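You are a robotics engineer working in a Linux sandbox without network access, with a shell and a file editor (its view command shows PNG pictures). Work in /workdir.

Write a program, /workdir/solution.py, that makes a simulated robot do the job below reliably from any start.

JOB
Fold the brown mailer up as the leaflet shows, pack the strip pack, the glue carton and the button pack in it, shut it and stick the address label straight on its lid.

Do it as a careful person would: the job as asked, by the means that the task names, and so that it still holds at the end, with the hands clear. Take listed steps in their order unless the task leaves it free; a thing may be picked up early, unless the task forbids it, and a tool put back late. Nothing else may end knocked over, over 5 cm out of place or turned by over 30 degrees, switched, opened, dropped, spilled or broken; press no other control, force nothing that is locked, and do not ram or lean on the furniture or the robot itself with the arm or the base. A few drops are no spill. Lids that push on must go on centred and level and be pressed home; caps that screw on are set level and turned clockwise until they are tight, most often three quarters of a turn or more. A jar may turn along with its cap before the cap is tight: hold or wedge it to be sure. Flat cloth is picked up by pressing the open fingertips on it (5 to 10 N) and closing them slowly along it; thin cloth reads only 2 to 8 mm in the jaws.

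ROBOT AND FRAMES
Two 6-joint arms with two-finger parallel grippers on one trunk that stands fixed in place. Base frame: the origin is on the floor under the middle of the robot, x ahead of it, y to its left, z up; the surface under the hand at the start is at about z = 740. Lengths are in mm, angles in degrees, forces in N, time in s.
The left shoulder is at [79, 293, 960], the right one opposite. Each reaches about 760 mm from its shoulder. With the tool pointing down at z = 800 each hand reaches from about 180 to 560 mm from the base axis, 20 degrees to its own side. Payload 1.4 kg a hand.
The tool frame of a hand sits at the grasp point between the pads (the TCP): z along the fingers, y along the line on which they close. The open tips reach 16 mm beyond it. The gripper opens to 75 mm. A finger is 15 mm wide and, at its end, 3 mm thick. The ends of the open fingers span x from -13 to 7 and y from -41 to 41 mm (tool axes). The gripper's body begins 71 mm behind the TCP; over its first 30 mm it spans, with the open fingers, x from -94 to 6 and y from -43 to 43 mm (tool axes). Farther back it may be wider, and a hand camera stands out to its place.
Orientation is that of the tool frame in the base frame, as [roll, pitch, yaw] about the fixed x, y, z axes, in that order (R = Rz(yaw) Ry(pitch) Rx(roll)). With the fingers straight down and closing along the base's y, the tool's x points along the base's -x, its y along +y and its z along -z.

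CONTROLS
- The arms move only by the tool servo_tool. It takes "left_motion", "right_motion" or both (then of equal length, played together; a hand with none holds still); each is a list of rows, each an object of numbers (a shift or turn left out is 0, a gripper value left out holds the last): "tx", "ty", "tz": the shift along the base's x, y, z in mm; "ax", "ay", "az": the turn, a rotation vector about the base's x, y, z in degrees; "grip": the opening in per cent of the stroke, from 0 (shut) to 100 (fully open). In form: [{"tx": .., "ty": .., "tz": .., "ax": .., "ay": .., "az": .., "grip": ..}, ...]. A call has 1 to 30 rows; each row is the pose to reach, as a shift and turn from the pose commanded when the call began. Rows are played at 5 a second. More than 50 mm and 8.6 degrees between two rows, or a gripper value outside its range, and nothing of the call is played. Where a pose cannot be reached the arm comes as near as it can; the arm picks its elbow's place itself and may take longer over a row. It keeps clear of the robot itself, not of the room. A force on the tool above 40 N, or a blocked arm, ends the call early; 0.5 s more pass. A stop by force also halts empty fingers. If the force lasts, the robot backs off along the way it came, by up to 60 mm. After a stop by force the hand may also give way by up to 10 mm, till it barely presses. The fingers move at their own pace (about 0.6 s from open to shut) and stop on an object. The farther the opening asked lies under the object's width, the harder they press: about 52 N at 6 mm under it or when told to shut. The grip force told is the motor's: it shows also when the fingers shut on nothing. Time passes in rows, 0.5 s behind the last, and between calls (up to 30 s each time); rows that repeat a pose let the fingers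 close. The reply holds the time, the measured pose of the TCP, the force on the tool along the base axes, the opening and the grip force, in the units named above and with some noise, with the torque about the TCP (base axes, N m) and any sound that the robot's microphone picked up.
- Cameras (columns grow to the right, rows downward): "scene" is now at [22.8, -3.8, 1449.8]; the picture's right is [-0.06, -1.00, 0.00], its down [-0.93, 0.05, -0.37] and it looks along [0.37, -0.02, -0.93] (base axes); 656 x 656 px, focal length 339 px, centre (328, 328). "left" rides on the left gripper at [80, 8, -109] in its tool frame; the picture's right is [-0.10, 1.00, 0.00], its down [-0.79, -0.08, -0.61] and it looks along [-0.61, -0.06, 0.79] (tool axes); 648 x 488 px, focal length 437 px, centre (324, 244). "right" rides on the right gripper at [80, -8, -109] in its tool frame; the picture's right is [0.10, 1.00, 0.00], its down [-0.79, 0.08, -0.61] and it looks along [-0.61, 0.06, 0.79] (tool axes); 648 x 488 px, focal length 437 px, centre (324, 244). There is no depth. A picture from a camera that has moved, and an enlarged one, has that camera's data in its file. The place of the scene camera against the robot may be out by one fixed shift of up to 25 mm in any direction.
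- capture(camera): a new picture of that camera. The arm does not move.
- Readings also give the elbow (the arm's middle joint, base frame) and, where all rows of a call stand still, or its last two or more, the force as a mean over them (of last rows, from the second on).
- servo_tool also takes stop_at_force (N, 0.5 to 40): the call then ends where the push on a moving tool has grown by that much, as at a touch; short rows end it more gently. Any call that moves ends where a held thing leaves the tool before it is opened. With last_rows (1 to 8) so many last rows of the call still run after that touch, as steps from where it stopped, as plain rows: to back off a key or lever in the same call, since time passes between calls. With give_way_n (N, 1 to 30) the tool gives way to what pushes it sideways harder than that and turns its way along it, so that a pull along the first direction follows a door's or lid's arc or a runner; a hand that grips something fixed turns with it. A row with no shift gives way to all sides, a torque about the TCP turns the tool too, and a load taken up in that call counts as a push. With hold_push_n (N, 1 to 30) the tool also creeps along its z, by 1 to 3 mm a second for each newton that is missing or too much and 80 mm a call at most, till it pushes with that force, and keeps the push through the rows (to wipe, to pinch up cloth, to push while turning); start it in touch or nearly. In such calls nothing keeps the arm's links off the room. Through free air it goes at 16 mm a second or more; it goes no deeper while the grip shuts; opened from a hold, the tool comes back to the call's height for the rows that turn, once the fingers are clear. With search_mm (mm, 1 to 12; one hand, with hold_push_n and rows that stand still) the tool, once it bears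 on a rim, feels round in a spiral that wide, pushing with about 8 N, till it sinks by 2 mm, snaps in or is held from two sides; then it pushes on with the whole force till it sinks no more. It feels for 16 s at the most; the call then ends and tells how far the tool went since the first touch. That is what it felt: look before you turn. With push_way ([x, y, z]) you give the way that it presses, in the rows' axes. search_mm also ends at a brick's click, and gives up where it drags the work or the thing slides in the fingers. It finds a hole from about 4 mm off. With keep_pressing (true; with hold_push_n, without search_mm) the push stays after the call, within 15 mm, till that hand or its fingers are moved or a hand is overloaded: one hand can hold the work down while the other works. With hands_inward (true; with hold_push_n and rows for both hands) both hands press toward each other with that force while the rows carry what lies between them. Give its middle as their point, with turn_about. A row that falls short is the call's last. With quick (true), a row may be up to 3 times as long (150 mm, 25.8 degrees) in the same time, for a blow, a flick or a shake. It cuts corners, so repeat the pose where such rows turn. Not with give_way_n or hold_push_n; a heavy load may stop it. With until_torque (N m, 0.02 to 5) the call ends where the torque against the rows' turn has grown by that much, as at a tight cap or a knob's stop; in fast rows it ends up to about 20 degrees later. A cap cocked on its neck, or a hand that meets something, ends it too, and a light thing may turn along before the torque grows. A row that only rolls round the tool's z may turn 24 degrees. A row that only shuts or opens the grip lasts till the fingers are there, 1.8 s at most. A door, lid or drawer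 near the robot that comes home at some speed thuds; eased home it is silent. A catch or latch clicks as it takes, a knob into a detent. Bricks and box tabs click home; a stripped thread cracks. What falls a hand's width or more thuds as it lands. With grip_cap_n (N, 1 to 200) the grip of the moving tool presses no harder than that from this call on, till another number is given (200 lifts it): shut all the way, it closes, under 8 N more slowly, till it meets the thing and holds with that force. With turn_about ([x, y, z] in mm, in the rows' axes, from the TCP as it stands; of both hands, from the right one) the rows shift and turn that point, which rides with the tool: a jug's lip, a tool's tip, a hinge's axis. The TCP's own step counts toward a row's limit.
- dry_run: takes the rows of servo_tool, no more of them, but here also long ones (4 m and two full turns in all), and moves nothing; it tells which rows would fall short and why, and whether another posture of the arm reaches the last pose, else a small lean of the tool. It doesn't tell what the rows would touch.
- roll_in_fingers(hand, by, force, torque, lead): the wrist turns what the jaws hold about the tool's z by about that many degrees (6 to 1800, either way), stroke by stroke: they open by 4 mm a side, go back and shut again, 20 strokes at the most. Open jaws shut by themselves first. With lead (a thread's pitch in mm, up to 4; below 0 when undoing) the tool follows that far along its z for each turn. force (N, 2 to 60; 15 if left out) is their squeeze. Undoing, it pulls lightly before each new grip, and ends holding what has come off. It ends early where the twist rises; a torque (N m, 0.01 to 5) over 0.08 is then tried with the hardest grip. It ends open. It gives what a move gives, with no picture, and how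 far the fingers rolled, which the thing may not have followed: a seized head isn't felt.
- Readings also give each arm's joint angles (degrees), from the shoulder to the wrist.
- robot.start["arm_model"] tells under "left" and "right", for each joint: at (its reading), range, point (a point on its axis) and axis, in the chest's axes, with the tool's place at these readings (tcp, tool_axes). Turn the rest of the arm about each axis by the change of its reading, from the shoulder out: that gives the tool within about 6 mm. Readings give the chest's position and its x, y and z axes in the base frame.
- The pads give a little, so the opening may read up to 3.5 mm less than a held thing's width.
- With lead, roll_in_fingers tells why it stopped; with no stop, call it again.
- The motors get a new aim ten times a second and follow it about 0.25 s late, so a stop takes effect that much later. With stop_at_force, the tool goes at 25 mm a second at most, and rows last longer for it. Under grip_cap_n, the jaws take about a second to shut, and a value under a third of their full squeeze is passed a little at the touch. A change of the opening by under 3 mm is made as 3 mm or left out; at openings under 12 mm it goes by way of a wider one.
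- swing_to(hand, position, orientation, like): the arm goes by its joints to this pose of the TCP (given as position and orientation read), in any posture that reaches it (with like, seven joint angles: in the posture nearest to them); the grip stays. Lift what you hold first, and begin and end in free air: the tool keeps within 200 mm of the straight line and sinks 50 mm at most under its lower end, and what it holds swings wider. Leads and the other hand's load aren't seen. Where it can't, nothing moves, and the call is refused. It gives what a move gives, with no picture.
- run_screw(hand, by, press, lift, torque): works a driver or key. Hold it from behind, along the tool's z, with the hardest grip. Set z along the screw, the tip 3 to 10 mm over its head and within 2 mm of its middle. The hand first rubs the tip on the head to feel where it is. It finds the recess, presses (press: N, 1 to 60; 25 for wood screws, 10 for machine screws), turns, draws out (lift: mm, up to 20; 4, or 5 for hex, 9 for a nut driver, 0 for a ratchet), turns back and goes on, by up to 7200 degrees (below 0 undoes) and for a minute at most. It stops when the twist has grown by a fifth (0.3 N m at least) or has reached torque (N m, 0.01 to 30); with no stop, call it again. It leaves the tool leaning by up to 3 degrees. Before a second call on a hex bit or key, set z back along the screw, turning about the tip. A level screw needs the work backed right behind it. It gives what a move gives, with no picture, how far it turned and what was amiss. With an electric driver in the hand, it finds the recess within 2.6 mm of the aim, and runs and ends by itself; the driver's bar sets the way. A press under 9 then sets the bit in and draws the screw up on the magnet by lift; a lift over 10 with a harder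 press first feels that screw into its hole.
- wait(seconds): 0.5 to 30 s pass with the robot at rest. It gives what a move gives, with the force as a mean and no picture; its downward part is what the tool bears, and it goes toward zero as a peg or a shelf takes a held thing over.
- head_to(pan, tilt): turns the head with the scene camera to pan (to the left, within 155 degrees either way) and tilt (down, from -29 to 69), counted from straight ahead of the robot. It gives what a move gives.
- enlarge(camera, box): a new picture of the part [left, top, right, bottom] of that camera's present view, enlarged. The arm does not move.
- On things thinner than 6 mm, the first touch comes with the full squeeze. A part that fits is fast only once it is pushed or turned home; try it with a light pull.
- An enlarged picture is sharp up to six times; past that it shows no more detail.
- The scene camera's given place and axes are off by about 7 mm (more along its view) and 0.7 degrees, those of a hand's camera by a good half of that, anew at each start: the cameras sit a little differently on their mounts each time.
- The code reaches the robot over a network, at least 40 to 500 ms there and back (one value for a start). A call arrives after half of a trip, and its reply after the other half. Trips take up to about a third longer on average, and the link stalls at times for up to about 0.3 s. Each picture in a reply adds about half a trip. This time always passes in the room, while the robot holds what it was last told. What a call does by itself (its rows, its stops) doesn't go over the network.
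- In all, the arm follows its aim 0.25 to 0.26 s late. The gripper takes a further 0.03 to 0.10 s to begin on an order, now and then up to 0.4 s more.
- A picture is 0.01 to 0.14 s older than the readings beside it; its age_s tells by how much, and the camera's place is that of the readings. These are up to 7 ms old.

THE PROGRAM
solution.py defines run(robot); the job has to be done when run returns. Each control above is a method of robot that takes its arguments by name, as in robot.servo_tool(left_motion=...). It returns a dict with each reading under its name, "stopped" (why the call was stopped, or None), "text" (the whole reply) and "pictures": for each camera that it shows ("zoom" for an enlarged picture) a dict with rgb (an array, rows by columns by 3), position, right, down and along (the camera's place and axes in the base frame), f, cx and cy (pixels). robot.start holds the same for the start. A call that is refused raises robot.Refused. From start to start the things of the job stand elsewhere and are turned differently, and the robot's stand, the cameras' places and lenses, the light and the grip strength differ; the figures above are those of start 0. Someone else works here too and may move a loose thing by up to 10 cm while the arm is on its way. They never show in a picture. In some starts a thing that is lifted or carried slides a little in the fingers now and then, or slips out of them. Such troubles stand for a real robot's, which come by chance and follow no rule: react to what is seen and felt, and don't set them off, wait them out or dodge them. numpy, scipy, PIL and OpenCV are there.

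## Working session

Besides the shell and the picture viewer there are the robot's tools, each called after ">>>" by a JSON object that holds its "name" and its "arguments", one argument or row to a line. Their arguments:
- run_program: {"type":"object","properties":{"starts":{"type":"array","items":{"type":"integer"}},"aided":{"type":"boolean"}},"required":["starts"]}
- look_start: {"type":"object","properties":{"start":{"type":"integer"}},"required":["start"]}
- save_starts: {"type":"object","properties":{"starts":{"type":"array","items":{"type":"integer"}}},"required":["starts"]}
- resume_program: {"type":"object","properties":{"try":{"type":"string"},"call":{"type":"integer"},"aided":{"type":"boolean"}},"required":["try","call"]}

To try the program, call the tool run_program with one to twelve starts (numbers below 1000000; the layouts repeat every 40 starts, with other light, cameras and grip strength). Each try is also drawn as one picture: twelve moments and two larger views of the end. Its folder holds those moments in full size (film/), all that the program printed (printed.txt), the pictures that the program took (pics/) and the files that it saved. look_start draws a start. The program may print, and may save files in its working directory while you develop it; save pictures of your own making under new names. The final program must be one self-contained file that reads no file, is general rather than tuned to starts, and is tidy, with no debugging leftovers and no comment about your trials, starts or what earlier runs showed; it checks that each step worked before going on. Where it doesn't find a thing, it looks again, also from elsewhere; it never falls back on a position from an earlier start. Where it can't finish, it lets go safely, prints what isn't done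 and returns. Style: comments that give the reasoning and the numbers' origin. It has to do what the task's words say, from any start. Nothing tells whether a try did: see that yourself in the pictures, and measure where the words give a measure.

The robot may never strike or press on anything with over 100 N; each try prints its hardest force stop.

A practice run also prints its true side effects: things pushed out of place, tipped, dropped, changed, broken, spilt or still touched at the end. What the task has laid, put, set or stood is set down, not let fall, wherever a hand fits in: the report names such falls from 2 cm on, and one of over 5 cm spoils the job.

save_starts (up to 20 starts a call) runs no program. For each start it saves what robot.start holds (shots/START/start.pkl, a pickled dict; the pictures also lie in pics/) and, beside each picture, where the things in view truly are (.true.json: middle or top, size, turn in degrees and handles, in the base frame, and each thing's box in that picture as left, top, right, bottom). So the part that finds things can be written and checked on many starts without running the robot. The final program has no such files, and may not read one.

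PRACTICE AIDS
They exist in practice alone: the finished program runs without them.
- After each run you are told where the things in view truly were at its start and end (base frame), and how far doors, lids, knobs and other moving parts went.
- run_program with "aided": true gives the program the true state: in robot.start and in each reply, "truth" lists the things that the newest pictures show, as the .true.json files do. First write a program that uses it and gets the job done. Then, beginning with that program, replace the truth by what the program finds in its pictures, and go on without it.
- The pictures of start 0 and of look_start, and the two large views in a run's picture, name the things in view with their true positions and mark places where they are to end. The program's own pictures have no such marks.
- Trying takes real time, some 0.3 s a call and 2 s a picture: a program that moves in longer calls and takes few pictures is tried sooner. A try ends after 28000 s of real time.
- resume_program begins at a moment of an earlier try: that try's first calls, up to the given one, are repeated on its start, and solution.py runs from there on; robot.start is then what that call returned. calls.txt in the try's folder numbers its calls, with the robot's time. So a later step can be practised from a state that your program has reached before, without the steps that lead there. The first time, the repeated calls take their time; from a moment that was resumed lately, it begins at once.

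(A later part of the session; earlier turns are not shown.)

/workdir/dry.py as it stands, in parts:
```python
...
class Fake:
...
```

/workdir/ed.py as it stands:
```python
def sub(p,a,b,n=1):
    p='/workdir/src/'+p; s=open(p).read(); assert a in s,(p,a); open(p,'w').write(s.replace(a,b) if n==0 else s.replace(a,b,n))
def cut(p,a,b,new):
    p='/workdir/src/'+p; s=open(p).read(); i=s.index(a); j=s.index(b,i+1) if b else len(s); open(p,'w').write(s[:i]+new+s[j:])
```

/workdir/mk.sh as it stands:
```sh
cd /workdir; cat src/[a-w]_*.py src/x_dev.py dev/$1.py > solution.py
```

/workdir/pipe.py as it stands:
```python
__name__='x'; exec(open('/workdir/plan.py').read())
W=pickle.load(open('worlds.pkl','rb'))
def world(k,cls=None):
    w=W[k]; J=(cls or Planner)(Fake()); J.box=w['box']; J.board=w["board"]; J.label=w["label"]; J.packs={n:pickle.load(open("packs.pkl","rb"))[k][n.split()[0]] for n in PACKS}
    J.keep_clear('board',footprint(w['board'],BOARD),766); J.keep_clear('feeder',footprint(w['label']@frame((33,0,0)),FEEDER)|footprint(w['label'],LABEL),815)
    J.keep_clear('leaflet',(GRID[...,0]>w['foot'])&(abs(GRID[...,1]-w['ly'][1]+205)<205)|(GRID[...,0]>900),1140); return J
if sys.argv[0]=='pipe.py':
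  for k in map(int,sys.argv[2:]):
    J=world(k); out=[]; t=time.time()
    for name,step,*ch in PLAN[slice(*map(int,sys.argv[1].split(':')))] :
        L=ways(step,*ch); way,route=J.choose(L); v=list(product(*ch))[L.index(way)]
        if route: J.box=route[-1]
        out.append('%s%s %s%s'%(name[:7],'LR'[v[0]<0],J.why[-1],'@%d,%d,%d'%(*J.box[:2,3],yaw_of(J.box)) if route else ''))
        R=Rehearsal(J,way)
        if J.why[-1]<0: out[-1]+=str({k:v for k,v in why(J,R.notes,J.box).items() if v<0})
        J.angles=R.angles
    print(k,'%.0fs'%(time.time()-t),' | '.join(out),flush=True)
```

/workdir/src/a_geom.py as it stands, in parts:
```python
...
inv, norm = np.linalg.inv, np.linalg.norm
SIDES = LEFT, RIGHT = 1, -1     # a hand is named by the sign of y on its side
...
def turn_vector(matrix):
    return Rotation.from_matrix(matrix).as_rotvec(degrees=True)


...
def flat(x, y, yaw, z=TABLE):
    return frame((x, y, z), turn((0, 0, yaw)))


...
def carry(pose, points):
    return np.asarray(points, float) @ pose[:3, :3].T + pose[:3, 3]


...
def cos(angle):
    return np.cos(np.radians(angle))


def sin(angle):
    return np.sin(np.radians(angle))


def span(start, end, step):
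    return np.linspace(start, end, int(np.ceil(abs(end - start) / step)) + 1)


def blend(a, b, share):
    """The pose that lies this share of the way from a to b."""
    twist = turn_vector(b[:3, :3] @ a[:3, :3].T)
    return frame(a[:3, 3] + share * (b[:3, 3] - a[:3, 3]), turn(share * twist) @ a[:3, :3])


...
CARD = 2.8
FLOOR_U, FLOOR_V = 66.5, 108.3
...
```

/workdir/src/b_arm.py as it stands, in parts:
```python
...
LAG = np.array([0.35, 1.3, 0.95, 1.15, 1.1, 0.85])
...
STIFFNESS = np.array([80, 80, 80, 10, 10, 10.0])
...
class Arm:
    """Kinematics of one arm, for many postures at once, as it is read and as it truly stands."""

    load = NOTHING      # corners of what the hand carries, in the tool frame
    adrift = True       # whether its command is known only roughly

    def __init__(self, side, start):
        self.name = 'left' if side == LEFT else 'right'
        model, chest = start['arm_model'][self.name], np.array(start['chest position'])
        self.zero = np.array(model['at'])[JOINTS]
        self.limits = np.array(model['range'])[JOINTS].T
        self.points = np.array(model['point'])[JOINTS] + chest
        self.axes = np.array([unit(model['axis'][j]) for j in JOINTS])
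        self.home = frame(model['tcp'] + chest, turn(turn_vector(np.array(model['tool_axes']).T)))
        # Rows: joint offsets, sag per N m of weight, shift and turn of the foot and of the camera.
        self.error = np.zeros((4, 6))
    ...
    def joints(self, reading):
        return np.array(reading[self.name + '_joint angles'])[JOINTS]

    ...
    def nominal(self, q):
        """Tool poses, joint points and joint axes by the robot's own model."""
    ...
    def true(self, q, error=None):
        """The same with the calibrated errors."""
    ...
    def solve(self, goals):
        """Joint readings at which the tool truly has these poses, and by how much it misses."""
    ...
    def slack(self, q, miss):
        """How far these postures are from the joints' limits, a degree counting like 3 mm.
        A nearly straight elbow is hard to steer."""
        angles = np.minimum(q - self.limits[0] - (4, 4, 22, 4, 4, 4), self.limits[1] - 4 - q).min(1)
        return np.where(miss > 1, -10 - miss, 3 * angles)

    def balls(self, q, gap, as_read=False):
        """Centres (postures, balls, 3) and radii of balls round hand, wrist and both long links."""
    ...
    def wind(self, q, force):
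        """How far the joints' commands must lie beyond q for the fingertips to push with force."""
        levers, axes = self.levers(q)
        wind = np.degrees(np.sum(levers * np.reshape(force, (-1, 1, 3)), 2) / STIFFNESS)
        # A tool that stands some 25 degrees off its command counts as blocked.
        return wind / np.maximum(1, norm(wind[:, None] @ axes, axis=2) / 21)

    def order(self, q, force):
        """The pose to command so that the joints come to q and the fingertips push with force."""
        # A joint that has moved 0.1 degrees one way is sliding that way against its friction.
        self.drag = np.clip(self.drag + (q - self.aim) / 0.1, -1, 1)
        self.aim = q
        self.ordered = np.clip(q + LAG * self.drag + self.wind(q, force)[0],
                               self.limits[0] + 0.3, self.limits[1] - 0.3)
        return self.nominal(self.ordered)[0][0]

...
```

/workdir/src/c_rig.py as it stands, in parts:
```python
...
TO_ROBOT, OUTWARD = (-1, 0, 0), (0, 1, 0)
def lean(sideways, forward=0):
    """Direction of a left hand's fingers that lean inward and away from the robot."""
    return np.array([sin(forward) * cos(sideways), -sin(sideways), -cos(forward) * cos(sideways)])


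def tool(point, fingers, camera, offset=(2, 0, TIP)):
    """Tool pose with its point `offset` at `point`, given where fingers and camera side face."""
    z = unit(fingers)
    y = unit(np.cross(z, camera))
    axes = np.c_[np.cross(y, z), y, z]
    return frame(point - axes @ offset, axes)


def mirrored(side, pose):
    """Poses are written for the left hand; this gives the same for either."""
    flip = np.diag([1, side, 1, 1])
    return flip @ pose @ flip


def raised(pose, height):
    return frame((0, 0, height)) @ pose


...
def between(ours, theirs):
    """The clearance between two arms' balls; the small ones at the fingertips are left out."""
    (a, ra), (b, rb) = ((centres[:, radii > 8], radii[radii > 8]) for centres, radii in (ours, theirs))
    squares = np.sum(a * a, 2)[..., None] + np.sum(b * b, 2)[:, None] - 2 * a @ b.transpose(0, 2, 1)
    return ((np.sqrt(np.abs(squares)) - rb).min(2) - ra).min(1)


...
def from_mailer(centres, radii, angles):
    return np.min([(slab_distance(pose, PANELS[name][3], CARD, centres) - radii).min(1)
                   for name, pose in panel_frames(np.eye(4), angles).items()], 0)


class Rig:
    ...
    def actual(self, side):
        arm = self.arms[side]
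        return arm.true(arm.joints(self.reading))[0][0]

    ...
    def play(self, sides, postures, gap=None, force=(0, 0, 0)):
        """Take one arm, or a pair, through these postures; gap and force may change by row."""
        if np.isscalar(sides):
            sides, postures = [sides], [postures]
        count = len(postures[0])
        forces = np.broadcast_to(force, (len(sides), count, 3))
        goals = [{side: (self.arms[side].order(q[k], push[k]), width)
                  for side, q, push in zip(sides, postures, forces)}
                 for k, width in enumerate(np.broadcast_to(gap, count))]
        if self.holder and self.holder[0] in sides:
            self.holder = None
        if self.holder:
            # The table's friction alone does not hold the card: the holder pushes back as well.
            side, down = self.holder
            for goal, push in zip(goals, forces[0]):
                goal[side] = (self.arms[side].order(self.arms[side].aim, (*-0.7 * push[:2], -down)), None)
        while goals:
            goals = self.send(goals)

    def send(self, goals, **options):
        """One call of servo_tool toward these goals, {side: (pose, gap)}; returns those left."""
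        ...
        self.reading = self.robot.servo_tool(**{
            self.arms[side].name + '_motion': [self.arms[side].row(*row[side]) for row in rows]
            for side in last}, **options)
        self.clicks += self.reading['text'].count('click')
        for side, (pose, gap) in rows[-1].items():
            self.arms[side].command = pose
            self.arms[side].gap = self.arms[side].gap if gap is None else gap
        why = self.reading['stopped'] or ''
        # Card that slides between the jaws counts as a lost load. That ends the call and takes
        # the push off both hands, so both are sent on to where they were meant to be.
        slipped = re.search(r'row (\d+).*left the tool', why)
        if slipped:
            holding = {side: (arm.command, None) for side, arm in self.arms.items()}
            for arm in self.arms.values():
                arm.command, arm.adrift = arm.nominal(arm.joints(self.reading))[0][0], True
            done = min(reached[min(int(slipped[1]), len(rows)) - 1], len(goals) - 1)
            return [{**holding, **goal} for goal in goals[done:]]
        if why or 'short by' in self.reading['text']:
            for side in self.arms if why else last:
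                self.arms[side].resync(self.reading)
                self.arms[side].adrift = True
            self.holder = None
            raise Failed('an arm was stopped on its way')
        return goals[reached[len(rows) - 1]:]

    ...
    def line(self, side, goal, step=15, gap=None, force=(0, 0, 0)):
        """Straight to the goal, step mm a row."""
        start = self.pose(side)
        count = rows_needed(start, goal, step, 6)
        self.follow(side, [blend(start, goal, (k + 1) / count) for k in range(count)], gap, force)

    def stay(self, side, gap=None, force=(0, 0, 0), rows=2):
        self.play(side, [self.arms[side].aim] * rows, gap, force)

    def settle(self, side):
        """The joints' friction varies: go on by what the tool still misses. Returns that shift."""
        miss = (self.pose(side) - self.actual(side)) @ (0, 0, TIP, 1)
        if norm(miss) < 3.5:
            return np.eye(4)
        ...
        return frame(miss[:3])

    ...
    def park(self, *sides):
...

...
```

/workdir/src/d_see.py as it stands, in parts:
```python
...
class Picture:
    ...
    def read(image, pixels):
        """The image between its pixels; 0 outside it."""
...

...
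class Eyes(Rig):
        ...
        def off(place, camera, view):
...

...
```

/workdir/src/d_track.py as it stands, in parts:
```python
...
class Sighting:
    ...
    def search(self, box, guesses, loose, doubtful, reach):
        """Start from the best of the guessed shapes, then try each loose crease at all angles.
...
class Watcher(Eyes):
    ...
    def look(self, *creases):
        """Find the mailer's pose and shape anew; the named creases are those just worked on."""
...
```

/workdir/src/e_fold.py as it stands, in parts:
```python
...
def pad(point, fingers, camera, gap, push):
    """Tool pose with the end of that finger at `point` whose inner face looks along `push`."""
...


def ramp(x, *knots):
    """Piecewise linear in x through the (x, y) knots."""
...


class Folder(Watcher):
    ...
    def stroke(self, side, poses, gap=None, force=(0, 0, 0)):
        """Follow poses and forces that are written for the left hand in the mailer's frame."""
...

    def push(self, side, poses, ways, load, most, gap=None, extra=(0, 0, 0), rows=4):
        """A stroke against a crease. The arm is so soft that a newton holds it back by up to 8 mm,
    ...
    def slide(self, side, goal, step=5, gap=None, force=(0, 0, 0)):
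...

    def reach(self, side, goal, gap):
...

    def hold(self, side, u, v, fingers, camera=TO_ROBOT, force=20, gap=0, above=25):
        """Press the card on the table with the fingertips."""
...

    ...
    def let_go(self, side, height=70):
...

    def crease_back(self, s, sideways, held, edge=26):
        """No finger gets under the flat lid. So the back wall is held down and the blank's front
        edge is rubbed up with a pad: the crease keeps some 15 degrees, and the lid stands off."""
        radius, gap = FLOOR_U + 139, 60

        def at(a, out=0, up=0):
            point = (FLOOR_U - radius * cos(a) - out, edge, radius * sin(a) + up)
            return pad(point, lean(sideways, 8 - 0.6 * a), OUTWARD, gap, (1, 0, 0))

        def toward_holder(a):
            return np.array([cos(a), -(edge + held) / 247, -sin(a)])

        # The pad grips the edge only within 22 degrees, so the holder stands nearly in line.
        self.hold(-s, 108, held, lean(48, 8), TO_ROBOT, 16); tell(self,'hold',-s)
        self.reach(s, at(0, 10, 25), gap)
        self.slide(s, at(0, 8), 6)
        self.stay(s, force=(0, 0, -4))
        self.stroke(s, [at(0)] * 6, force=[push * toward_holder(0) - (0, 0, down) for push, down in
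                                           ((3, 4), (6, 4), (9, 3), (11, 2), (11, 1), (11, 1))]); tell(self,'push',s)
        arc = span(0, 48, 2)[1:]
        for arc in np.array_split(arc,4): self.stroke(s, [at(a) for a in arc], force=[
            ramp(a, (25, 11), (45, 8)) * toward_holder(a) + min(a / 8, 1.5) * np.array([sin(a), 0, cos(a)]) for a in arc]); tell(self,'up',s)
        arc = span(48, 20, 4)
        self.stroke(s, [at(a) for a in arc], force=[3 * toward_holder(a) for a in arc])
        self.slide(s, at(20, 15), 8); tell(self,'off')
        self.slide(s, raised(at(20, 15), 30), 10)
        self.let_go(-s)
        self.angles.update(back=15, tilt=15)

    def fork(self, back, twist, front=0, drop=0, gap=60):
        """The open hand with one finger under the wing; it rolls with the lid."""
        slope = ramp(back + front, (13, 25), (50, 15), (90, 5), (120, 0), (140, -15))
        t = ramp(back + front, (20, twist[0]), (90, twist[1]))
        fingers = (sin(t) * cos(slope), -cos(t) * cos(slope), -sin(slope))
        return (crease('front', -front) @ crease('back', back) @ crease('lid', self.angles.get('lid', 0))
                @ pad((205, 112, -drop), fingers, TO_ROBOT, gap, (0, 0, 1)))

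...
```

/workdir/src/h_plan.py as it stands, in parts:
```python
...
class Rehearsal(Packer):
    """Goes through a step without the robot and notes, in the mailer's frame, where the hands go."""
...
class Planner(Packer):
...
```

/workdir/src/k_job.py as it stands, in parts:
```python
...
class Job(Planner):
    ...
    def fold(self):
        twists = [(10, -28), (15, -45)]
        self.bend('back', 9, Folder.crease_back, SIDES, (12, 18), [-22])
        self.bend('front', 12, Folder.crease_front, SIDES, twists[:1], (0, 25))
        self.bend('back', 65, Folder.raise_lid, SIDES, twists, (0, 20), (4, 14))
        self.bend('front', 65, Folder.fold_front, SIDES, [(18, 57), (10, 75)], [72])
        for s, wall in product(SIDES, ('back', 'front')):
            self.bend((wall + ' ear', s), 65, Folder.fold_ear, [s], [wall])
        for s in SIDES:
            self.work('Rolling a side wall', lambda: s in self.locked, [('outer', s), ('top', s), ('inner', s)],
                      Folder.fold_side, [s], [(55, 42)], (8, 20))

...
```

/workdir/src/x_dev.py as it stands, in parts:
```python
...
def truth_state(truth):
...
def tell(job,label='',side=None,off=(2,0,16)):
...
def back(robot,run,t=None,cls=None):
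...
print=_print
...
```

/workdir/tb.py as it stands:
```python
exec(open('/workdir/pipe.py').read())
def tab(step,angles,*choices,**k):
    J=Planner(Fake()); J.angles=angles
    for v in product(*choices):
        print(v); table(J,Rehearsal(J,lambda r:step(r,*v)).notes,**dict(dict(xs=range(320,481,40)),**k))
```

```bash
cd /workdir; grep -h -A1 -B2 "^ *[0-9.]* stopped.*blocked" runs/07[13]*/tell.txt runs/092*/tell.txt | cut -c1-230 | head -50
```

```text
515 load 4.7 [-15.9  -3.9  -6.7] box[413.2  13.8  15.9   0. ] front=40
Folding front: an arm was stopped on its way
    516.9 stopped in row 3 (right hand): the arm was blocked (hand on something outside); the commanded pose is now the measured one []
   534 [421.5   6.3  20.4] front=19 
--
280 hold [-8.3 -2.  -7.5] F30 box[337.6 -69.7 -18.    0. ]
Folding back: an arm was stopped on its way
    284.4 stopped in row 19 (left hand): the arm was blocked (arm near the robot's bo [[9, 2, -1, -2, 1, -2], [0, 8, 3, 12, 4, -1], [3, -2, -3], [-2, -1, 6]] ["left hand out of reach, approached as far as the arm can: row 19 (row 
   298 [341.4 -65.4 -18.2] back=0 
--
   spots [ -30.    60.     2.8    0.  -220.     2.8] 0
Rolling a side wall: an arm was stopped on its way
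    1160.1 stopped in row 6 (right hand): the arm was blocked; the commanded pose is n [[0, 3, 4, 11, 0, 0], [0, 5, 2, 2, 1, 1], [1, 0, 0], [0, 0, -4]] []
   1176 [293.2 305.2 -58.9] back=83 Lout=51 Linn=64 Ltop=14 
--
  !! 222.3 stopped in row 3 (right hand): the arm was blocked (hand on something outside); the commanded pose is now the 
Folding back: an arm was stopped on its way
    222.3 stopped in row 3 (right hand): the arm was blocked (hand on something outsi [[-1, 1, -3, -12, 2, -3], [2, 8, 4, 10, -2, 1], [0, -2, 2], [0, -1, 3]] []
   239 [388.  84.  -5.] back=1  
--
  !! 305.1 stopped in row 3 (right hand): the arm was blocked (hand on something outside); the commanded pose is now the 
Folding back: an arm was stopped on its way
    305.1 stopped in row 3 (right hand): the arm was blocked (hand on something outsi [[-1, 1, -3, -12, 1, -3], [2, 8, 3, 10, -2, 1], [-1, 0, 1], [0, -1, 3]] []
   321 [389.  84.  -5.] back=2  Lfe:9/-0 
--
  !! 292.1 stopped in row 6 (right hand): the arm was blocked (hand on something outside); the commanded pose is now the 
Folding back: an arm was stopped on its way
    292.1 stopped in row 6 (right hand): the arm was blocked (hand on something outsi [[1, 7, 4, 10, -4, 2], [-1, -3, -5, -10, -2, -4], [0, 1, 4], [-1, 1, 0]] []
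   309 [343. -29.  22.] back=1  
--
  !! 261.7 stopped in row 1 (right hand): the arm was blocked (hand on something outside); the commanded pose is now the 
Folding back: an arm was stopped on its way
    261.7 stopped in row 1 (right hand): the arm was blocked (hand on something outsi [[50, 16, 29, -42, -11, -41], [0, 11, 4, 7, 3, -1], [0, -1, 1], [4, 1, 3]] []
   272 [407. 102.  -1.] back=1  
```

```bash
cd /workdir; cat > dev/r3.py <<'E'
def wind(self,q,force):
    levers, axes = self.levers(q)
    return np.degrees(np.sum(levers * np.reshape(force, (-1, 1, 3)), 2) / STIFFNESS)
Arm.wind=wind
def trial(robot):
    job=back(robot,'092_start66'); s=1; a=job.arms[s]
    for u,v,l,way,rows in ((108,-22,(48,8),(-.4,0,-1),2),(108,-22,(48,8),(-.4,0,-1),12),(108,-22,(48,8),(0,0,-1),3),(0,100,(10,0),(-.4,0,-1),3),(0,100,(10,10),(.4,0,-1),3)):
        job.hold(s,u,v,lean(*l),TO_ROBOT,8); out=''
        for F in np.arange(12,30,1):
            try: job.stay(s,force=F*np.array(way),rows=rows)
            except Failed: print(l,way,rows,out[-150:],'STOP',F,job.reading['stopped'][:70]); break
            P=a.nominal(a.joints(job.reading))[0][0]
            out+=' | %d: %.0fmm %.1fdeg %.0fN'%(F,norm((a.command-P)[:3,3]),norm(turn_vector(a.command[:3,:3]@P[:3,:3].T)),norm(job.reading['left_force']))
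            out+=str((a.ordered-a.joints(job.reading)).round().astype(int))
        else: print(l,way,rows,out[-150:])
        job.let_go(s,40)
E
sh mk.sh r3
```

```text
(no output)
```

>>> {"name": "resume_program", "arguments": {
  "try": "092_start66",
  "call": 93,
  "aided": false
}}

```text
start 66: the program ran to its end; ended at 317 s after 79 calls; force stops 0; side effects: none; picture: runs/097_start66/film.png
truly, at the start (base frame, mm): brown mailer middle [402.0, -27.0, 741.0], turned -82.0 degrees; strip pack middle [499.0, 483.0, 757.0], turned -48.0 degrees; brown mailer inside top [406.0, -26.0, 743.0], turned -82.0 degrees; glue carton middle [443.0, 433.0, 757.0], turned -48.0 degrees; button pack middle [387.0, 383.0, 757.0], turned -48.0 degrees; address label middle [453.0, -378.0, 815.0], turned -56.0 degrees; label feeder middle [480.0, -359.0, 777.0], turned -56.0 degrees; brown mailer right inner wall middle [434.0, -249.0, 741.0], turned to 0.0 degrees (shut 90.0, open 0.0); brown mailer right front ear middle [321.0, -175.0, 741.0], turned to -0.0 degrees (shut 90.0, open 0.0); brown mailer right wall top middle [429.0, -210.0, 741.0], turned to 0.0 degrees (shut 90.0, open 0.0); brown mailer right outer wall middle [423.0, -170.0, 741.0], turned to 0.0 degrees (shut 90.0, open 0.0); order picking board middle [443.0, 433.0, 744.0], turned -48.0 degrees; brown mailer right back ear middle [522.0, -146.0, 741.0], turned to 0.0 degrees (shut 90.0, open 0.0); brown mailer front wall middle [301.0, -41.0, 741.0], turned to 0.0 degrees (shut 90.0, open 0.0); brown mailer left inner wall middle [371.0, 195.0, 741.0], turned to 0.0 degrees (shut 90.0, open 0.0)
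truly, at the end (base frame, mm): brown mailer middle [404.0, 0.0, 742.0], turned -90.0 degrees; strip pack middle [499.0, 483.0, 757.0], turned -48.0 degrees; brown mailer inside top [408.0, 0.0, 743.0], turned -90.0 degrees; glue carton middle [443.0, 433.0, 757.0], turned -48.0 degrees; button pack middle [387.0, 383.0, 757.0], turned -48.0 degrees; address label middle [453.0, -378.0, 815.0], turned -56.0 degrees; brown mailer left outer wall middle [405.0, 145.0, 742.0], turned to 0.0 degrees (shut 90.0, open 0.0); brown mailer left wall top middle [405.0, 185.0, 742.0], turned to 0.4 degrees (shut 90.0, open 0.0); brown mailer left front ear middle [303.0, 136.0, 742.0], turned to 0.2 degrees (shut 90.0, open 0.0); brown mailer left back ear middle [507.0, 134.0, 742.0], turned to 0.2 degrees (shut 90.0, open 0.0); brown mailer left inner wall middle [406.0, 224.0, 742.0], turned to -0.0 degrees (shut 90.0, open 0.0); brown mailer front wall middle [301.0, 1.0, 742.0], turned to 0.1 degrees (shut 90.0, open 0.0); brown mailer back wall middle [507.0, -1.0, 742.0], turned to 0.0 degrees (shut 90.0, open 0.0); brown mailer left lid wing middle [610.0, 123.0, 742.0], turned to 0.1 degrees (shut 90.0, open 0.0); label feeder middle [480.0, -359.0, 777.0], turned -56.0 degrees; brown mailer lid middle [609.0, -2.0, 742.0], turned to 0.0 degrees (shut 90.0, open 0.0)
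truly, parts that move: brown mailer right inner wall turns from 90 (shut) to 0 (open) degrees: 0 at the start, 0 to 0 on the way, -0 at the end; brown mailer right front ear turns from 90 (shut) to 0 (open) degrees: -0 at the start, -0 to -0 on the way, 0 at the end; brown mailer right wall top turns from 90 (shut) to 0 (open) degrees: 0 at the start, 0 to 0.3 on the way, 0.3 at the end; brown mailer right outer wall turns from 90 (shut) to 0 (open) degrees: 0 at the start, 0 to 0 on the way, 0 at the end; brown mailer right back ear turns from 90 (shut) to 0 (open) degrees: 0 at the start, 0 to 0 on the way, 0 at the end; brown mailer front wall turns from 90 (shut) to 0 (open) degrees: 0 at the start, 0 to 0.1 on the way, 0.1 at the end; brown mailer left inner wall turns from 90 (shut) to 0 (open) degrees: 0 at the start, 0 to 0 on the way, -0 at the end; brown mailer left wall top turns from 90 (shut) to 0 (open) degrees: 0.5 at the start, 0.4 to 0.5 on the way, 0.4 at the end
(48, 8) (-0.4, 0, -1) 2 8N[ 1  6  3  6  6 -2] | 13: 107mm 16.5deg 17N[ 1  6  3  7  7 -2] | 14: 115mm 17.8deg 19N[ 1  7  3  7  8 -2] | 15: 122mm 19.1deg 18N[ 1  7  4  8  8 -2] STOP 16 stopped in row 2 (left hand): the arm was blocked; the commanded pose 
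(48, 8) (-0.4, 0, -1) 12 0N[ 1  7  3  6  8 -3] | 14: 119mm 17.6deg 19N[ 1  7  3  6  8 -3] | 15: 126mm 18.9deg 21N[ 1  8  4  7  9 -3] | 16: 133mm 20.2deg 23N[ 1  8  4  7 10 -3] STOP 17 stopped in row 12 (left hand): the arm was blocked; the commanded pose
(48, 8) (0, 0, -1) 3 7N[ 1  9  3  3 15 -4] | 21: 142mm 20.8deg 29N[ 1  9  3  3 16 -4] | 22: 148mm 21.7deg 31N[ 1  9  4  3 17 -4] | 23: 152mm 22.6deg 30N[ 1  9  4  3 17 -5] STOP 24 stopped in row 3 (left hand): the arm was blocked; the commanded pose 
(10, 0) (-0.4, 0, -1) 3 g 29N[ 1  8  4  2  1 -2] | 20: 89mm 15.1deg 32N[ 1  8  4  3  1 -2] | 21: 93mm 16.0deg 32N[ 1  8  5  3  1 -2] | 22: 97mm 16.8deg 33N[ 1  9  5  3  1 -2] STOP 23 stopped in row 3 (left hand): the arm was blocked (hand on something o
(10, 10) (0.4, 0, -1) 3 9   0] | 27: 70mm 12.9deg 36N[ -1   7   2 -17  10  -1] | 28: 72mm 13.3deg 38N[ -1   7   2 -18  10  -1] | 29: 73mm 13.6deg 38N[ -1   8   2 -18  10  -1]
cpu 2 mem 143
```

```bash
cd /workdir; awk 'NR>92{printf "%.1f ", $2-p; p=$2}' runs/097_start66/calls.txt; echo; cat runs/097_start66/tell.txt | cut -c1-250 | grep '!!'; ls runs/097_start66; cat > /tmp/q.py <<'E'
exec(open('/workdir/tb.py').read())
J=back(Fake(),'096_start66',220)
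a=J.arms[1]
for u,v,l,way,F in ((108,-22,(48,8),(-.4,0,-1),16),(108,-22,(48,8),(-.4,0,-1),17),(108,-22,(48,8),(0,0,-1),24),(0,100,(10,0),(-.4,0,-1),23),(0,100,(10,10),(.4,0,-1),29)):
    q=a.solve([J.box@tool((u,v,CARD),lean(*l),TO_ROBOT)])[0][0]
    lv,ax=a.levers(q); w=np.degrees(lv[0]@(F*np.array(way))/STIFFNESS); P,pts,_=a.nominal([q,q+w])
    print(q.round(),w,'pos',(P[1]-P[0])[:3,3],'wrist',(pts[1]-pts[0])[3:5].round().tolist(),'pitch',w[1:4].sum().round(1),'tool z',np.degrees(np.arccos(P[0,:3,2]@P[1,:3,2])).round(1))
E
python3 /tmp/q.py
```

```text
205.8 4.0 1.4 1.2 1.2 1.0 1.0 1.2 1.5 0.8 1.3 1.1 1.4 1.2 3.2 3.1 3.0 3.0 3.0 3.5 0.8 1.2 1.1 1.4 1.2 1.2 1.2 1.2 1.2 1.2 1.2 1.2 1.2 1.2 1.2 1.2 1.2 1.5 0.8 1.2 3.1 1.4 1.0 1.4 1.2 1.2 1.2 1.2 1.2 1.2 1.2 1.2 1.2 1.2 1.2 0.8 1.2 1.8 1.4 1.0 1.2 1.2 1.2 1.2 1.2 1.2 1.2 1.2 1.2 1.2 1.2 1.2 1.2 1.2 1.2 1.2 1.2 1.2 1.0 1.2 
  !! 218.3 stopped in row 2 (left hand): the arm was blocked; the commanded pose is now the measured one
  !! 242.9 stopped in row 12 (left hand): the arm was blocked; the commanded pose is now the measured one
  !! 264.5 stopped in row 3 (left hand): the arm was blocked; the commanded pose is now the measured one
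  !! 286.6 stopped in row 3 (left hand): the arm was blocked (hand on something outside); the commanded pose is now the m
calls.txt
film
film.png
pics
printed.txt
solution.py
states.pkl
tell.txt
[21. 71. 61. 23. 48. 31.] [ 1.5  6.9  4.4 10.9  8.  -2.9] pos [-85.7  40.  -92.1] wrist [[-22.0, -4.0, -72.0], [-45.0, 3.0, -93.0]] pitch 22.2 tool z 19.9
[21. 71. 61. 23. 48. 31.] [ 1.6  7.3  4.7 11.6  8.5 -3.1] pos [-91.7  43.1 -96.7] wrist [[-24.0, -5.0, -76.0], [-49.0, 4.0, -99.0]] pitch 23.6 tool z 21.2
[21. 71. 61. 23. 48. 31.] [ 0.   8.9  4.6  6.4 17.3 -4.5] pos [ -66.7   69.5 -126.2] wrist [[-22.0, 9.0, -88.0], [-42.0, 16.0, -108.0]] pitch 20.0 tool z 23.9
[23. 50. 88. 42. 81. 20.] [ 1.3  7.5  5.2  7.3  2.  -0.8] pos [-88.1  37.2 -44.6] wrist [[-18.0, -2.0, -71.0], [-43.0, 8.0, -80.0]] pitch 20.0 tool z 20.1
[ 25.  42. 102.  26.  85.  23.] [ -1.6   6.1   1.  -14.6  10.7  -1.2] pos [ 45.8  27.1 -42.9] wrist [[3.0, 11.0, -43.0], [11.0, 9.0, -35.0]] pitch -7.5 tool z 13.4
```

```bash
cd /workdir; cat > /tmp/q.py <<'E'
exec(open('/workdir/tb.py').read())
J=back(Fake(),'096_start66',220)
a=J.arms[1]; print(a.error[:2])
for u,v,l,dq in ((108,-22,(48,8),[1,7.3,4.2,8.2,8.8,-2.4]),(108,-22,(48,8),[1,8.4,4.3,7.7,10.4,-3]),(108,-22,(48,8),[1,9.6,4,3.3,18,-5]),(0,100,(10,0),[1,9.3,5.3,3.2,1,-2]),(0,100,(10,10),[-1,8,2,-18,10,-1])):
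    q=a.solve([J.box@tool((u,v,CARD),lean(*l),TO_ROBOT)])[0][0]
    P=a.nominal([q,q+dq])[0]; T=a.true(q)[0][0]
    f=lambda A,B:'%s %.0f rot %.1f z %.1f'%((B-A)[:3,3].round(),norm((B-A)[:3,3]),norm(turn_vector(B[:3,:3]@A[:3,:3].T)),np.degrees(np.arccos(A[:3,2]@B[:3,2])))
    print(f(P[0],P[1]),'|',f(T,P[1]),'| tau',(np.radians(dq)*STIFFNESS).round(1))
E
python3 /tmp/q.py
```

```text
[[-0.6 -0.3  0.8 -3.3 -0.7  2. ]
 [ 0.   0.   0.1  0.5  1.3  0.1]]
[-74.  41. -97.] 129 rot 20.3 z 18.3 | [ -72.   38. -106.] 134 rot 21.7 z 20.2 | tau [ 1.4 10.2  5.9  1.4  1.5 -0.4]
[ -78.   47. -109.] 142 rot 21.4 z 19.7 | [ -75.   44. -118.] 146 rot 22.8 z 21.6 | tau [ 1.4 11.7  6.   1.3  1.8 -0.5]
[ -59.   60. -132.] 156 rot 23.2 z 22.9 | [ -57.   57. -140.] 162 rot 24.5 z 24.4 | tau [ 1.4 13.4  5.6  0.6  3.1 -0.9]
[-82.  34. -61.] 108 rot 17.8 z 17.8 | [-82.  35. -66.] 111 rot 20.9 z 20.7 | tau [ 1.4 13.   7.4  0.6  0.2 -0.3]
[ 41.  22. -58.] 74 rot 13.0 z 13.0 | [ 43.  23. -65.] 81 rot 12.0 z 11.7 | tau [-1.4 11.2  2.8 -3.1  1.7 -0.2]
```

```bash
cd /workdir; cat > /tmp/q.py <<'E'
exec(open('/workdir/tb.py').read())
J=Planner(Fake()); J.angles={}
P=flat(400,0,0); res=[]
R=Rehearsal(J,lambda r:Folder.crease_back(r,-1,16,-22,26))
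rub=[n[1][-1] for n in R.notes if n[0]==-1]
a=J.arms[-1]; q,_=a.solve([P@r[0] for r in rub]); wd=q+a.wind(q,np.array([r[2] for r in rub]))
T=a.balls(q,60); O=a.balls(wd,60,True); h=J.arms[1]
opts=list(product((88,98,108),(-26,-10,5,20),(25,32,40,46),(0,10),range(-60,121,20)))
poses=np.array([P@tool((u,v,CARD),lean(l,f),(-cos(c),sin(c),0)) for u,v,l,f,c in opts])
q,m=h.solve(poses); F=np.array([-5.5,0,-15]); w=h.wind(q,F); tb=h.balls(q,0); ob=h.balls(q+w,0,True)
dev=(h.nominal(q+w)[0]-h.nominal(q)[0])[:,:3,3]; big=tb[1]>8
tab_=(tb[0][:,big,2]-tb[1][big]).min(1)-743
fl=from_mailer(carry(inv(P),tb[0][:,big]),tb[1][big],{'tilt':48,'back':48})
arm=np.min([between(tb,(T[0][k:k+1],T[1]))-10 for k in range(len(rub))],0); carm=np.min([between(ob,(O[0][k:k+1],O[1]))-28 for k in range(len(rub))],0)
sl=h.slack(q,m); sc=np.min([tab_,fl-5,arm,carm,sl],0)
for u in (88,98,108):
  for v in (-26,-10,5,20):
    ks=[k for k in np.argsort(-sc) if opts[k][:2]==(u,v)][:2]
    for k in ks: print(opts[k],'tab %d floor %d arm %d carm %d slack %d'%(tab_[k],fl[k],arm[k],carm[k],sl[k]),'hor %d'%norm(dev[k,:2]))
E
python3 /tmp/q.py
```

```text
(88, -26, 46, 0, -20) tab 3 floor 3 arm 31 carm -1 slack 126 hor 79
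(88, -26, 40, 0, 0) tab 18 floor 4 arm 30 carm -3 slack 108 hor 81
(88, -10, 40, 0, 0) tab 18 floor 4 arm 40 carm 9 slack 116 hor 80
(88, -10, 46, 0, -20) tab 3 floor 3 arm 38 carm 7 slack 124 hor 77
(88, 5, 40, 0, -20) tab 11 floor 11 arm 34 carm 5 slack 128 hor 78
(88, 5, 32, 0, 0) tab 22 floor 11 arm 35 carm 2 slack 104 hor 78
(88, 20, 32, 0, 0) tab 22 floor 11 arm 45 carm 14 slack 112 hor 77
(88, 20, 40, 0, -20) tab 11 floor 11 arm 43 carm 16 slack 133 hor 76
(98, -26, 46, 0, 0) tab 14 floor 5 arm 44 carm 13 slack 106 hor 79
(98, -26, 46, 0, -20) tab 3 floor 3 arm 37 carm 4 slack 111 hor 79
(98, -10, 40, 0, 0) tab 18 floor 12 arm 46 carm 10 slack 100 hor 79
(98, -10, 40, 0, -20) tab 11 floor 11 arm 32 carm 0 slack 107 hor 79
(98, 5, 40, 0, 0) tab 18 floor 12 arm 55 carm 22 slack 107 hor 78
(98, 5, 40, 0, -20) tab 11 floor 11 arm 39 carm 10 slack 113 hor 78
(98, 20, 32, 0, 0) tab 22 floor 19 arm 49 carm 15 slack 95 hor 77
(98, 20, 46, 0, 100) tab 16 floor 16 arm 36 carm 10 slack 123 hor 109
(108, -26, 46, 0, 0) tab 14 floor 13 arm 48 carm 15 slack 88 hor 79
(108, -26, 46, 10, -20) tab 8 floor 7 arm 37 carm 2 slack 135 hor 90
(108, -10, 40, 0, 0) tab 18 floor 18 arm 51 carm 12 slack 81 hor 79
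(108, -10, 46, 0, 0) tab 14 floor 13 arm 60 carm 26 slack 96 hor 77
(108, 5, 40, 0, 0) tab 18 floor 18 arm 60 carm 24 slack 89 hor 77
(108, 5, 46, 0, 0) tab 14 floor 13 arm 72 carm 38 slack 102 hor 75
(108, 20, 32, 0, 0) tab 22 floor 22 arm 52 carm 17 slack 76 hor 76
(108, 20, 40, 0, 0) tab 18 floor 18 arm 69 carm 36 slack 96 hor 76
```

```bash
cd /workdir
cat > /tmp/e.py <<'E'
exec(open('/workdir/ed.py').read())
cut('e_fold.py',"    def crease_back(","    def fork(",'''    def crease_back(self, s, sideways, held, edge=26):
        """No finger gets under the flat lid. So the back wall is held down and the blank's front
        edge is rubbed up with a pad: the crease keeps some 15 degrees, and the lid stands off."""
        radius, gap = FLOOR_U + 139, 60

        def at(a, out=0):
            point = (FLOOR_U - radius * cos(a) - out, edge, radius * sin(a))
            return pad(point, lean(sideways, 8 - 0.6 * a), OUTWARD, gap, (1, 0, 0))

        def force(a, push, lift):
            return push * np.array([cos(a), -(edge + held) / 245, -sin(a)]) + lift * np.array([sin(a), 0, cos(a)])

        # The pad grips the edge only within 22 degrees, so the holder stands nearly in line.
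        self.hold(-s, 106, held, lean(40, 0), TO_ROBOT, 15); tell(self,'hold',-s)
        self.reach(s, raised(at(0, 10), 25), gap)
        self.slide(s, raised(at(0, 9), 8), 6)
        self.settle(s)
        self.slide(s, at(0, 9), 4, force=(0, 0, -3)); tell(self,'down',s)
        self.stroke(s, [at(0)] * 3, force=[force(0, push, -3) for push in (2, 4, 6)]); tell(self,'push',s)
        rows = [(0, 8, -2), (0, 10, -1)] + [(a, ramp(a, (25, 10), (46, 8)), min(a / 8, 1.5)) for a in span(0, 46, 2.5)]
        rows += [(a, 3, 0) for a in span(44, 20, 4)]
        self.stroke(s, [at(row[0]) for row in rows], force=[force(*row) for row in rows]); tell(self,'up',s)
        self.slide(s, at(20, 15), 8); tell(self,'off')
        self.slide(s, raised(at(20, 15), 30), 10)
        self.let_go(-s)
        self.angles.update(back=15, tilt=15)

''')
sub('k_job.py',"(12, 18), [-22])","(12, 18), [-5])")
sub('c_rig.py',"(*-0.7 * push[:2], -down)","(*-0.55 * push[:2], -down)")
cut('c_rig.py',"        # Card that slides between the jaws counts","        if why or 'short by'",'''        # Card that slides between the jaws counts as a lost load, and a hand that pushes hard as
        # blocked. Either takes the push off both hands, so both are sent on, the blocked one less hard.
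        blocked = [arm for arm in self.arms.values()
                   if arm.pushing and f'({arm.name} hand): the arm was blocked' in why]
        if blocked or 'left the tool' in why:
            holding = {}
            for side, arm in self.arms.items():
                share, measured = 0.85 if arm in blocked else 1, arm.nominal(arm.joints(self.reading))[0][0]
                holding[side] = (blend(measured, arm.command, share), arm.gap)
                arm.command, arm.adrift, arm.effort = measured, True, arm.effort * share
            row = min(int(re.search(r'row (\\d+)', why)[1]), len(rows))
            return [{**holding, **goal} for goal in goals[reached[row - 1]:]] or [holding]
''')
sub('b_arm.py',"    adrift = True       # whether its command is known only roughly\n","    adrift = True       # whether its command is known only roughly\n    pushing = False     # whether it is told to push hard\n    effort = 1.0        # and the share of that push which the robot allows\n")
sub('b_arm.py',"""        self.aim = q
        self.ordered = np.clip(q + LAG * self.drag + self.wind(q, force)[0],""","""        self.aim, self.pushing = q, self.effort > 0.6 and norm(force) > 6
        self.effort = self.effort if np.any(force) else 1.0
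        self.ordered = np.clip(q + LAG * self.drag + self.effort * self.wind(q, force)[0],""")
sub('c_rig.py',"if arm.pushing and f'(","if arm.pushing and arm.effort > 0.6 and f'(")
sub('b_arm.py',"q, self.effort > 0.6 and norm(force) > 6","q, norm(force) > 6")
sub('b_arm.py',"        # A tool that stands some 25 degrees off its command counts as blocked.\n","        # More than 21 degrees between tool and command would come near the robot's force stop.\n")
E
python3 /tmp/e.py; cat > dev/r2.py <<'E'
def trial(robot):
    job=back(robot,'092_start66'); s=-1
    job.crease_back(s,18,-5); job.park(*SIDES); job.look('back'); print('\n'.join(TELL))
E
sh mk.sh r2
```

```text
(no output)
```

>>> {"name": "resume_program", "arguments": {
  "try": "092_start66",
  "call": 93,
  "aided": true
}}

```text
start 66: the program ran to its end; ended at 240 s after 15 calls; force stops 0; side effects: none; picture: runs/098_start66/film.png
truly, at the start (base frame, mm): brown mailer middle [402.0, -27.0, 741.0], turned -82.0 degrees; strip pack middle [499.0, 483.0, 757.0], turned -48.0 degrees; brown mailer inside top [406.0, -26.0, 743.0], turned -82.0 degrees; glue carton middle [443.0, 433.0, 757.0], turned -48.0 degrees; button pack middle [387.0, 383.0, 757.0], turned -48.0 degrees; address label middle [453.0, -378.0, 815.0], turned -56.0 degrees; label feeder middle [480.0, -359.0, 777.0], turned -56.0 degrees; brown mailer right inner wall middle [434.0, -249.0, 741.0], turned to 0.0 degrees (shut 90.0, open 0.0); brown mailer right front ear middle [321.0, -175.0, 741.0], turned to -0.0 degrees (shut 90.0, open 0.0); brown mailer right wall top middle [429.0, -210.0, 741.0], turned to 0.0 degrees (shut 90.0, open 0.0); brown mailer right outer wall middle [423.0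, -170.0, 741.0], turned to 0.0 degrees (shut 90.0, open 0.0); order picking board middle [443.0, 433.0, 744.0], turned -48.0 degrees; brown mailer right back ear middle [522.0, -146.0, 741.0], turned to 0.0 degrees (shut 90.0, open 0.0); brown mailer front wall middle [301.0, -41.0, 741.0], turned to 0.0 degrees (shut 90.0, open 0.0); brown mailer left inner wall middle [371.0, 195.0, 741.0], turned to 0.0 degrees (shut 90.0, open 0.0)
truly, at the end (base frame, mm): brown mailer middle [405.0, 0.0, 749.0], turned -91.0 degrees; strip pack middle [499.0, 483.0, 757.0], turned -48.0 degrees; brown mailer inside top [410.0, 0.0, 750.0], turned -91.0 degrees; glue carton middle [443.0, 433.0, 757.0], turned -48.0 degrees; button pack middle [387.0, 383.0, 757.0], turned -48.0 degrees; address label middle [453.0, -378.0, 815.0], turned -56.0 degrees; label feeder middle [480.0, -359.0, 777.0], turned -56.0 degrees; order picking board middle [443.0, 433.0, 744.0], turned -48.0 degrees; brown mailer left inner wall middle [408.0, 224.0, 751.0], turned to -0.0 degrees (shut 90.0, open 0.0); brown mailer right inner wall middle [403.0, -224.0, 751.0], turned to -0.0 degrees (shut 90.0, open 0.0); brown mailer left wall top middle [408.0, 185.0, 750.0], turned to 0.5 degrees (shut 90.0, open 0.0); brown mailer right wall top middle [404.0, -185.0, 750.0], turned to 0.3 degrees (shut 90.0, open 0.0); brown mailer left front ear middle [306.0, 136.0, 762.0], turned to 0.1 degrees (shut 90.0, open 0.0); brown mailer right front ear middle [303.0, -134.0, 762.0], turned to 0.0 degrees (shut 90.0, open 0.0); brown mailer left outer wall middle [407.0, 145.0, 750.0], turned to 0.7 degrees (shut 90.0, open 0.0); brown mailer right outer wall middle [404.0, -145.0, 750.0], turned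 to 0.7 degrees (shut 90.0, open 0.0)
truly, parts that move: brown mailer right inner wall turns from 90 (shut) to 0 (open) degrees: 0 at the start, 0 to 0 on the way, -0 at the end; brown mailer right front ear turns from 90 (shut) to 0 (open) degrees: -0 at the start, -0 to -0 on the way, 0 at the end; brown mailer right wall top turns from 90 (shut) to 0 (open) degrees: 0 at the start, 0 to 0.3 on the way, 0.3 at the end; brown mailer right outer wall turns from 90 (shut) to 0 (open) degrees: 0 at the start, 0 to 0.7 on the way, 0.7 at the end; brown mailer right back ear turns from 90 (shut) to 0 (open) degrees: 0 at the start, 0 to 0.1 on the way, 0.1 at the end; brown mailer front wall turns from 90 (shut) to 0 (open) degrees: 0 at the start, 0 to 0.3 on the way, 0.3 at the end; brown mailer left inner wall turns from 90 (shut) to 0 (open) degrees: 0 at the start, 0 to 0 on the way, -0 at the end; brown mailer left wall top turns from 90 (shut) to 0 (open) degrees: 0.5 at the start, 0.5 to 0.5 on the way, 0.5 at the end
213 hold [-6.6 -2.8  1. ] F25 box[404.2   0.   -0.6   0. ]
219 down [-6.5 -6.5 -1.2] F22
221 push [ 4.1 -5.9 -0.2] F22
227 up [13.6 -0.5 -2.4] F18 box[405.    0.   -0.6   6. ] back=6
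228 off  F18
   240 [402.   2.  -1.] tilt=7 back=8  
cpu 3 mem 148
```

```bash
cd /workdir; cat > dev/r2.py <<'E'
def rub(job,s,sideways,held,push=10,fwd=8,follow=.6,edge=26,top=46,lift=1.5,step=2.5):
    self=job; radius, gap = FLOOR_U + 139, 60
    def at(a, out=0):
        point = (FLOOR_U - radius * cos(a) - out, edge, radius * sin(a))
        return pad(point, lean(sideways, fwd - follow * a), OUTWARD, gap, (1, 0, 0))
    def force(a, push, lift):
        return push * np.array([cos(a), -(edge + held) / 245, -sin(a)]) + lift * np.array([sin(a), 0, cos(a)])
    def st():
        M,ang,d=truth_state(self.reading['truth']); P=mirrored(s,inv(self.box)@self.actual(s)); tip=min(carry(P,[(2,-30,16),(2,30,16)]),key=lambda p:p[0])
        b,f=ang.get('back',0),ang.get('front',0); return tip,133*sin(b)+72.5*sin(b+f),b,f,np.degrees(np.arctan2(P[0,2],-P[2,2]))
    self.reach(s, raised(at(0, 10), 25), gap)
    self.slide(s, raised(at(0, 9), 8), 6)
    self.settle(s)
    self.slide(s, at(0, 9), 4, force=(0, 0, -3)); print('down',st()[0])
    self.stroke(s, [at(0)] * 5, force=[force(0, p, l) for p,l in ((2,-3), (4,-3), (6,-3),(8,-2),(push,-1))]); t0=st()[0]; out='push %s:'%t0
    for arc in np.array_split(span(0, top, step)[1:],int(top/5)):
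        self.stroke(s, [at(a) for a in arc], force=[force(a, ramp(a, (25, push), (46, 8)), min(a / 8, lift)) for a in arc])
        tip,z,b,f,th=st(); out+=' %.0f>%.0f+%.0f(z%.1f v%.0f th%.0f)'%(arc[-1],b,f,tip[2]-t0[2]-z,tip[1]-t0[1],th)
    print(out)
    self.stroke(s,[at(a) for a in span(top,20,4)],force=(3,0,0))
    self.slide(s, at(20, 15), 12); self.slide(s, raised(at(20, 15), 30), 10)
def trial(robot):
    job=back(robot,'092_start66'); s=-1
    job.hold(-s, 106, -5, lean(40, 0), TO_ROBOT, 15)
    rub(job,s,18,-5); print([l for l in TELL if '!!' in l])
E
sh mk.sh r2
```

```text
(no output)
```

>>> {"name": "resume_program", "arguments": {
  "try": "092_start66",
  "call": 93,
  "aided": true
}}

```text
start 66: the program ran to its end; ended at 235 s after 19 calls; force stops 0; side effects: ml box back is still touched; picture: runs/099_start66/film.png
truly, at the start (base frame, mm): brown mailer middle [402.0, -27.0, 741.0], turned -82.0 degrees; strip pack middle [499.0, 483.0, 757.0], turned -48.0 degrees; brown mailer inside top [406.0, -26.0, 743.0], turned -82.0 degrees; glue carton middle [443.0, 433.0, 757.0], turned -48.0 degrees; button pack middle [387.0, 383.0, 757.0], turned -48.0 degrees; address label middle [453.0, -378.0, 815.0], turned -56.0 degrees; label feeder middle [480.0, -359.0, 777.0], turned -56.0 degrees; brown mailer right inner wall middle [434.0, -249.0, 741.0], turned to 0.0 degrees (shut 90.0, open 0.0); brown mailer right front ear middle [321.0, -175.0, 741.0], turned to -0.0 degrees (shut 90.0, open 0.0); brown mailer right wall top middle [429.0, -210.0, 741.0], turned to 0.0 degrees (shut 90.0, open 0.0); brown mailer right outer wall middle [423.0, -170.0, 741.0], turned to 0.0 degrees (shut 90.0, open 0.0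); order picking board middle [443.0, 433.0, 744.0], turned -48.0 degrees; brown mailer right back ear middle [522.0, -146.0, 741.0], turned to 0.0 degrees (shut 90.0, open 0.0); brown mailer front wall middle [301.0, -41.0, 741.0], turned to 0.0 degrees (shut 90.0, open 0.0); brown mailer left inner wall middle [371.0, 195.0, 741.0], turned to 0.0 degrees (shut 90.0, open 0.0)
truly, at the end (base frame, mm): brown mailer middle [407.0, -1.0, 750.0], turned -91.0 degrees; strip pack middle [499.0, 483.0, 757.0], turned -48.0 degrees; brown mailer inside top [411.0, -1.0, 751.0], turned -91.0 degrees; glue carton middle [443.0, 433.0, 757.0], turned -48.0 degrees; button pack middle [387.0, 383.0, 757.0], turned -48.0 degrees; brown mailer back wall middle [510.0, -2.0, 741.0], turned to 7.1 degrees (shut 90.0, open 0.0); brown mailer front wall middle [305.0, 0.0, 763.0], turned to 0.4 degrees (shut 90.0, open 0.0); brown mailer lid middle [611.0, -4.0, 742.0], turned to 0.3 degrees (shut 90.0, open 0.0); brown mailer left back ear middle [510.0, 133.0, 742.0], turned to 0.2 degrees (shut 90.0, open 0.0); brown mailer right front ear middle [304.0, -135.0, 763.0], turned to 0.0 degrees (shut 90.0, open 0.0); brown mailer right back ear middle [507.0, -137.0, 742.0], turned to 0.0 degrees (shut 90.0, open 0.0); brown mailer left lid wing middle [613.0, 121.0, 742.0], turned to 0.1 degrees (shut 90.0, open 0.0); brown mailer right lid wing middle [610.0, -128.0, 742.0], turned to 0.1 degrees (shut 90.0, open 0.0); brown mailer left outer wall middle [409.0, 144.0, 750.0], turned to 0.8 degrees (shut 90.0, open 0.0); brown mailer right outer wall middle [405.0, -146.0, 750.0], turned to 0.8 degrees (shut 90.0, open 0.0); brown mailer left front ear middle [308.0, 135.0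, 763.0], turned to 0.1 degrees (shut 90.0, open 0.0)
truly, parts that move: brown mailer right inner wall turns from 90 (shut) to 0 (open) degrees: 0 at the start, 0 to 0 on the way, -0 at the end; brown mailer right front ear turns from 90 (shut) to 0 (open) degrees: -0 at the start, -0 to -0 on the way, 0 at the end; brown mailer right wall top turns from 90 (shut) to 0 (open) degrees: 0 at the start, 0 to 0.3 on the way, 0.3 at the end; brown mailer right outer wall turns from 90 (shut) to 0 (open) degrees: 0 at the start, 0 to 0.8 on the way, 0.8 at the end; brown mailer right back ear turns from 90 (shut) to 0 (open) degrees: 0 at the start, 0 to 0 on the way, 0 at the end; brown mailer front wall turns from 90 (shut) to 0 (open) degrees: 0 at the start, 0 to 8.1 on the way, 0.4 at the end; brown mailer left inner wall turns from 90 (shut) to 0 (open) degrees: 0 at the start, 0 to 0 on the way, -0 at the end; brown mailer left wall top turns from 90 (shut) to 0 (open) degrees: 0.5 at the start, 0.5 to 0.5 on the way, 0.5 at the end
down [-154.5   31.8   -0.6]
push [-131.3   30.5    0.4]: 7>5+2(z1.4 v-0 th6) 12>9+4(z1.2 v-0 th3) 17>13+7(z0.6 v-0 th-0) 22>18+8(z-0.1 v0 th-3) 27>22+8(z0.0 v-0 th-6) 31>27+8(z0.1 v0 th-9) 36>32+8(z-0.5 v0 th-12) 41>36+8(z-0.2 v0 th-15) 46>41+8(z-0.4 v-0 th-18)
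[]
cpu 2 mem 143
```

```bash
cd /workdir; cat > /tmp/e.py <<'E'
exec(open('/workdir/ed.py').read())
sub('e_fold.py',"self.hold(-s, 106, held, lean(40, 0), TO_ROBOT, 15)","self.hold(-s, 116, held, lean(40, 0), TO_ROBOT, 15)")
sub('e_fold.py',"lean(sideways, 8 - 0.6 * a), OUTWARD","lean(sideways, ramp(a, (0, 8), (45, -19), (58, -22))), OUTWARD")
sub('e_fold.py',"""ramp(a, (25, 10), (46, 8)), min(a / 8, 1.5)) for a in span(0, 46, 2.5)]
        rows += [(a, 3, 0) for a in span(44, 20, 4)]""","""ramp(a, (25, 10), (50, 8)), min(a / 8, 1.8)) for a in span(2, 58, 2.8)]
        rows += [(a, 3, 0) for a in span(56, 20, 5)]""")
E
python3 /tmp/e.py; sh mk.sh f1;  cat > /tmp/q.py <<'E'
exec(open('/workdir/tb.py').read())
tab(Folder.crease_back, {}, [1],[12,20],[-5,10])
E
time python3 /tmp/q.py
```

```text
(1, 12, -5)
360          |         |...      |  ...    |   00.   |         |         
(1, 12, 10)
360          |         |...      | ....    |   000   |     .   |         
(1, 20, -5)
400          |         |         |   ..    |         |         |         
360          |         |.....    |  ....   |   0000  |         |         
(1, 20, 10)
400          |         |         |   0.    |         |         |         
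360          |         |.....    | .....   |   0000  |         |         
real	0m9.717s
user	0m9.759s
sys	0m0.148s
```

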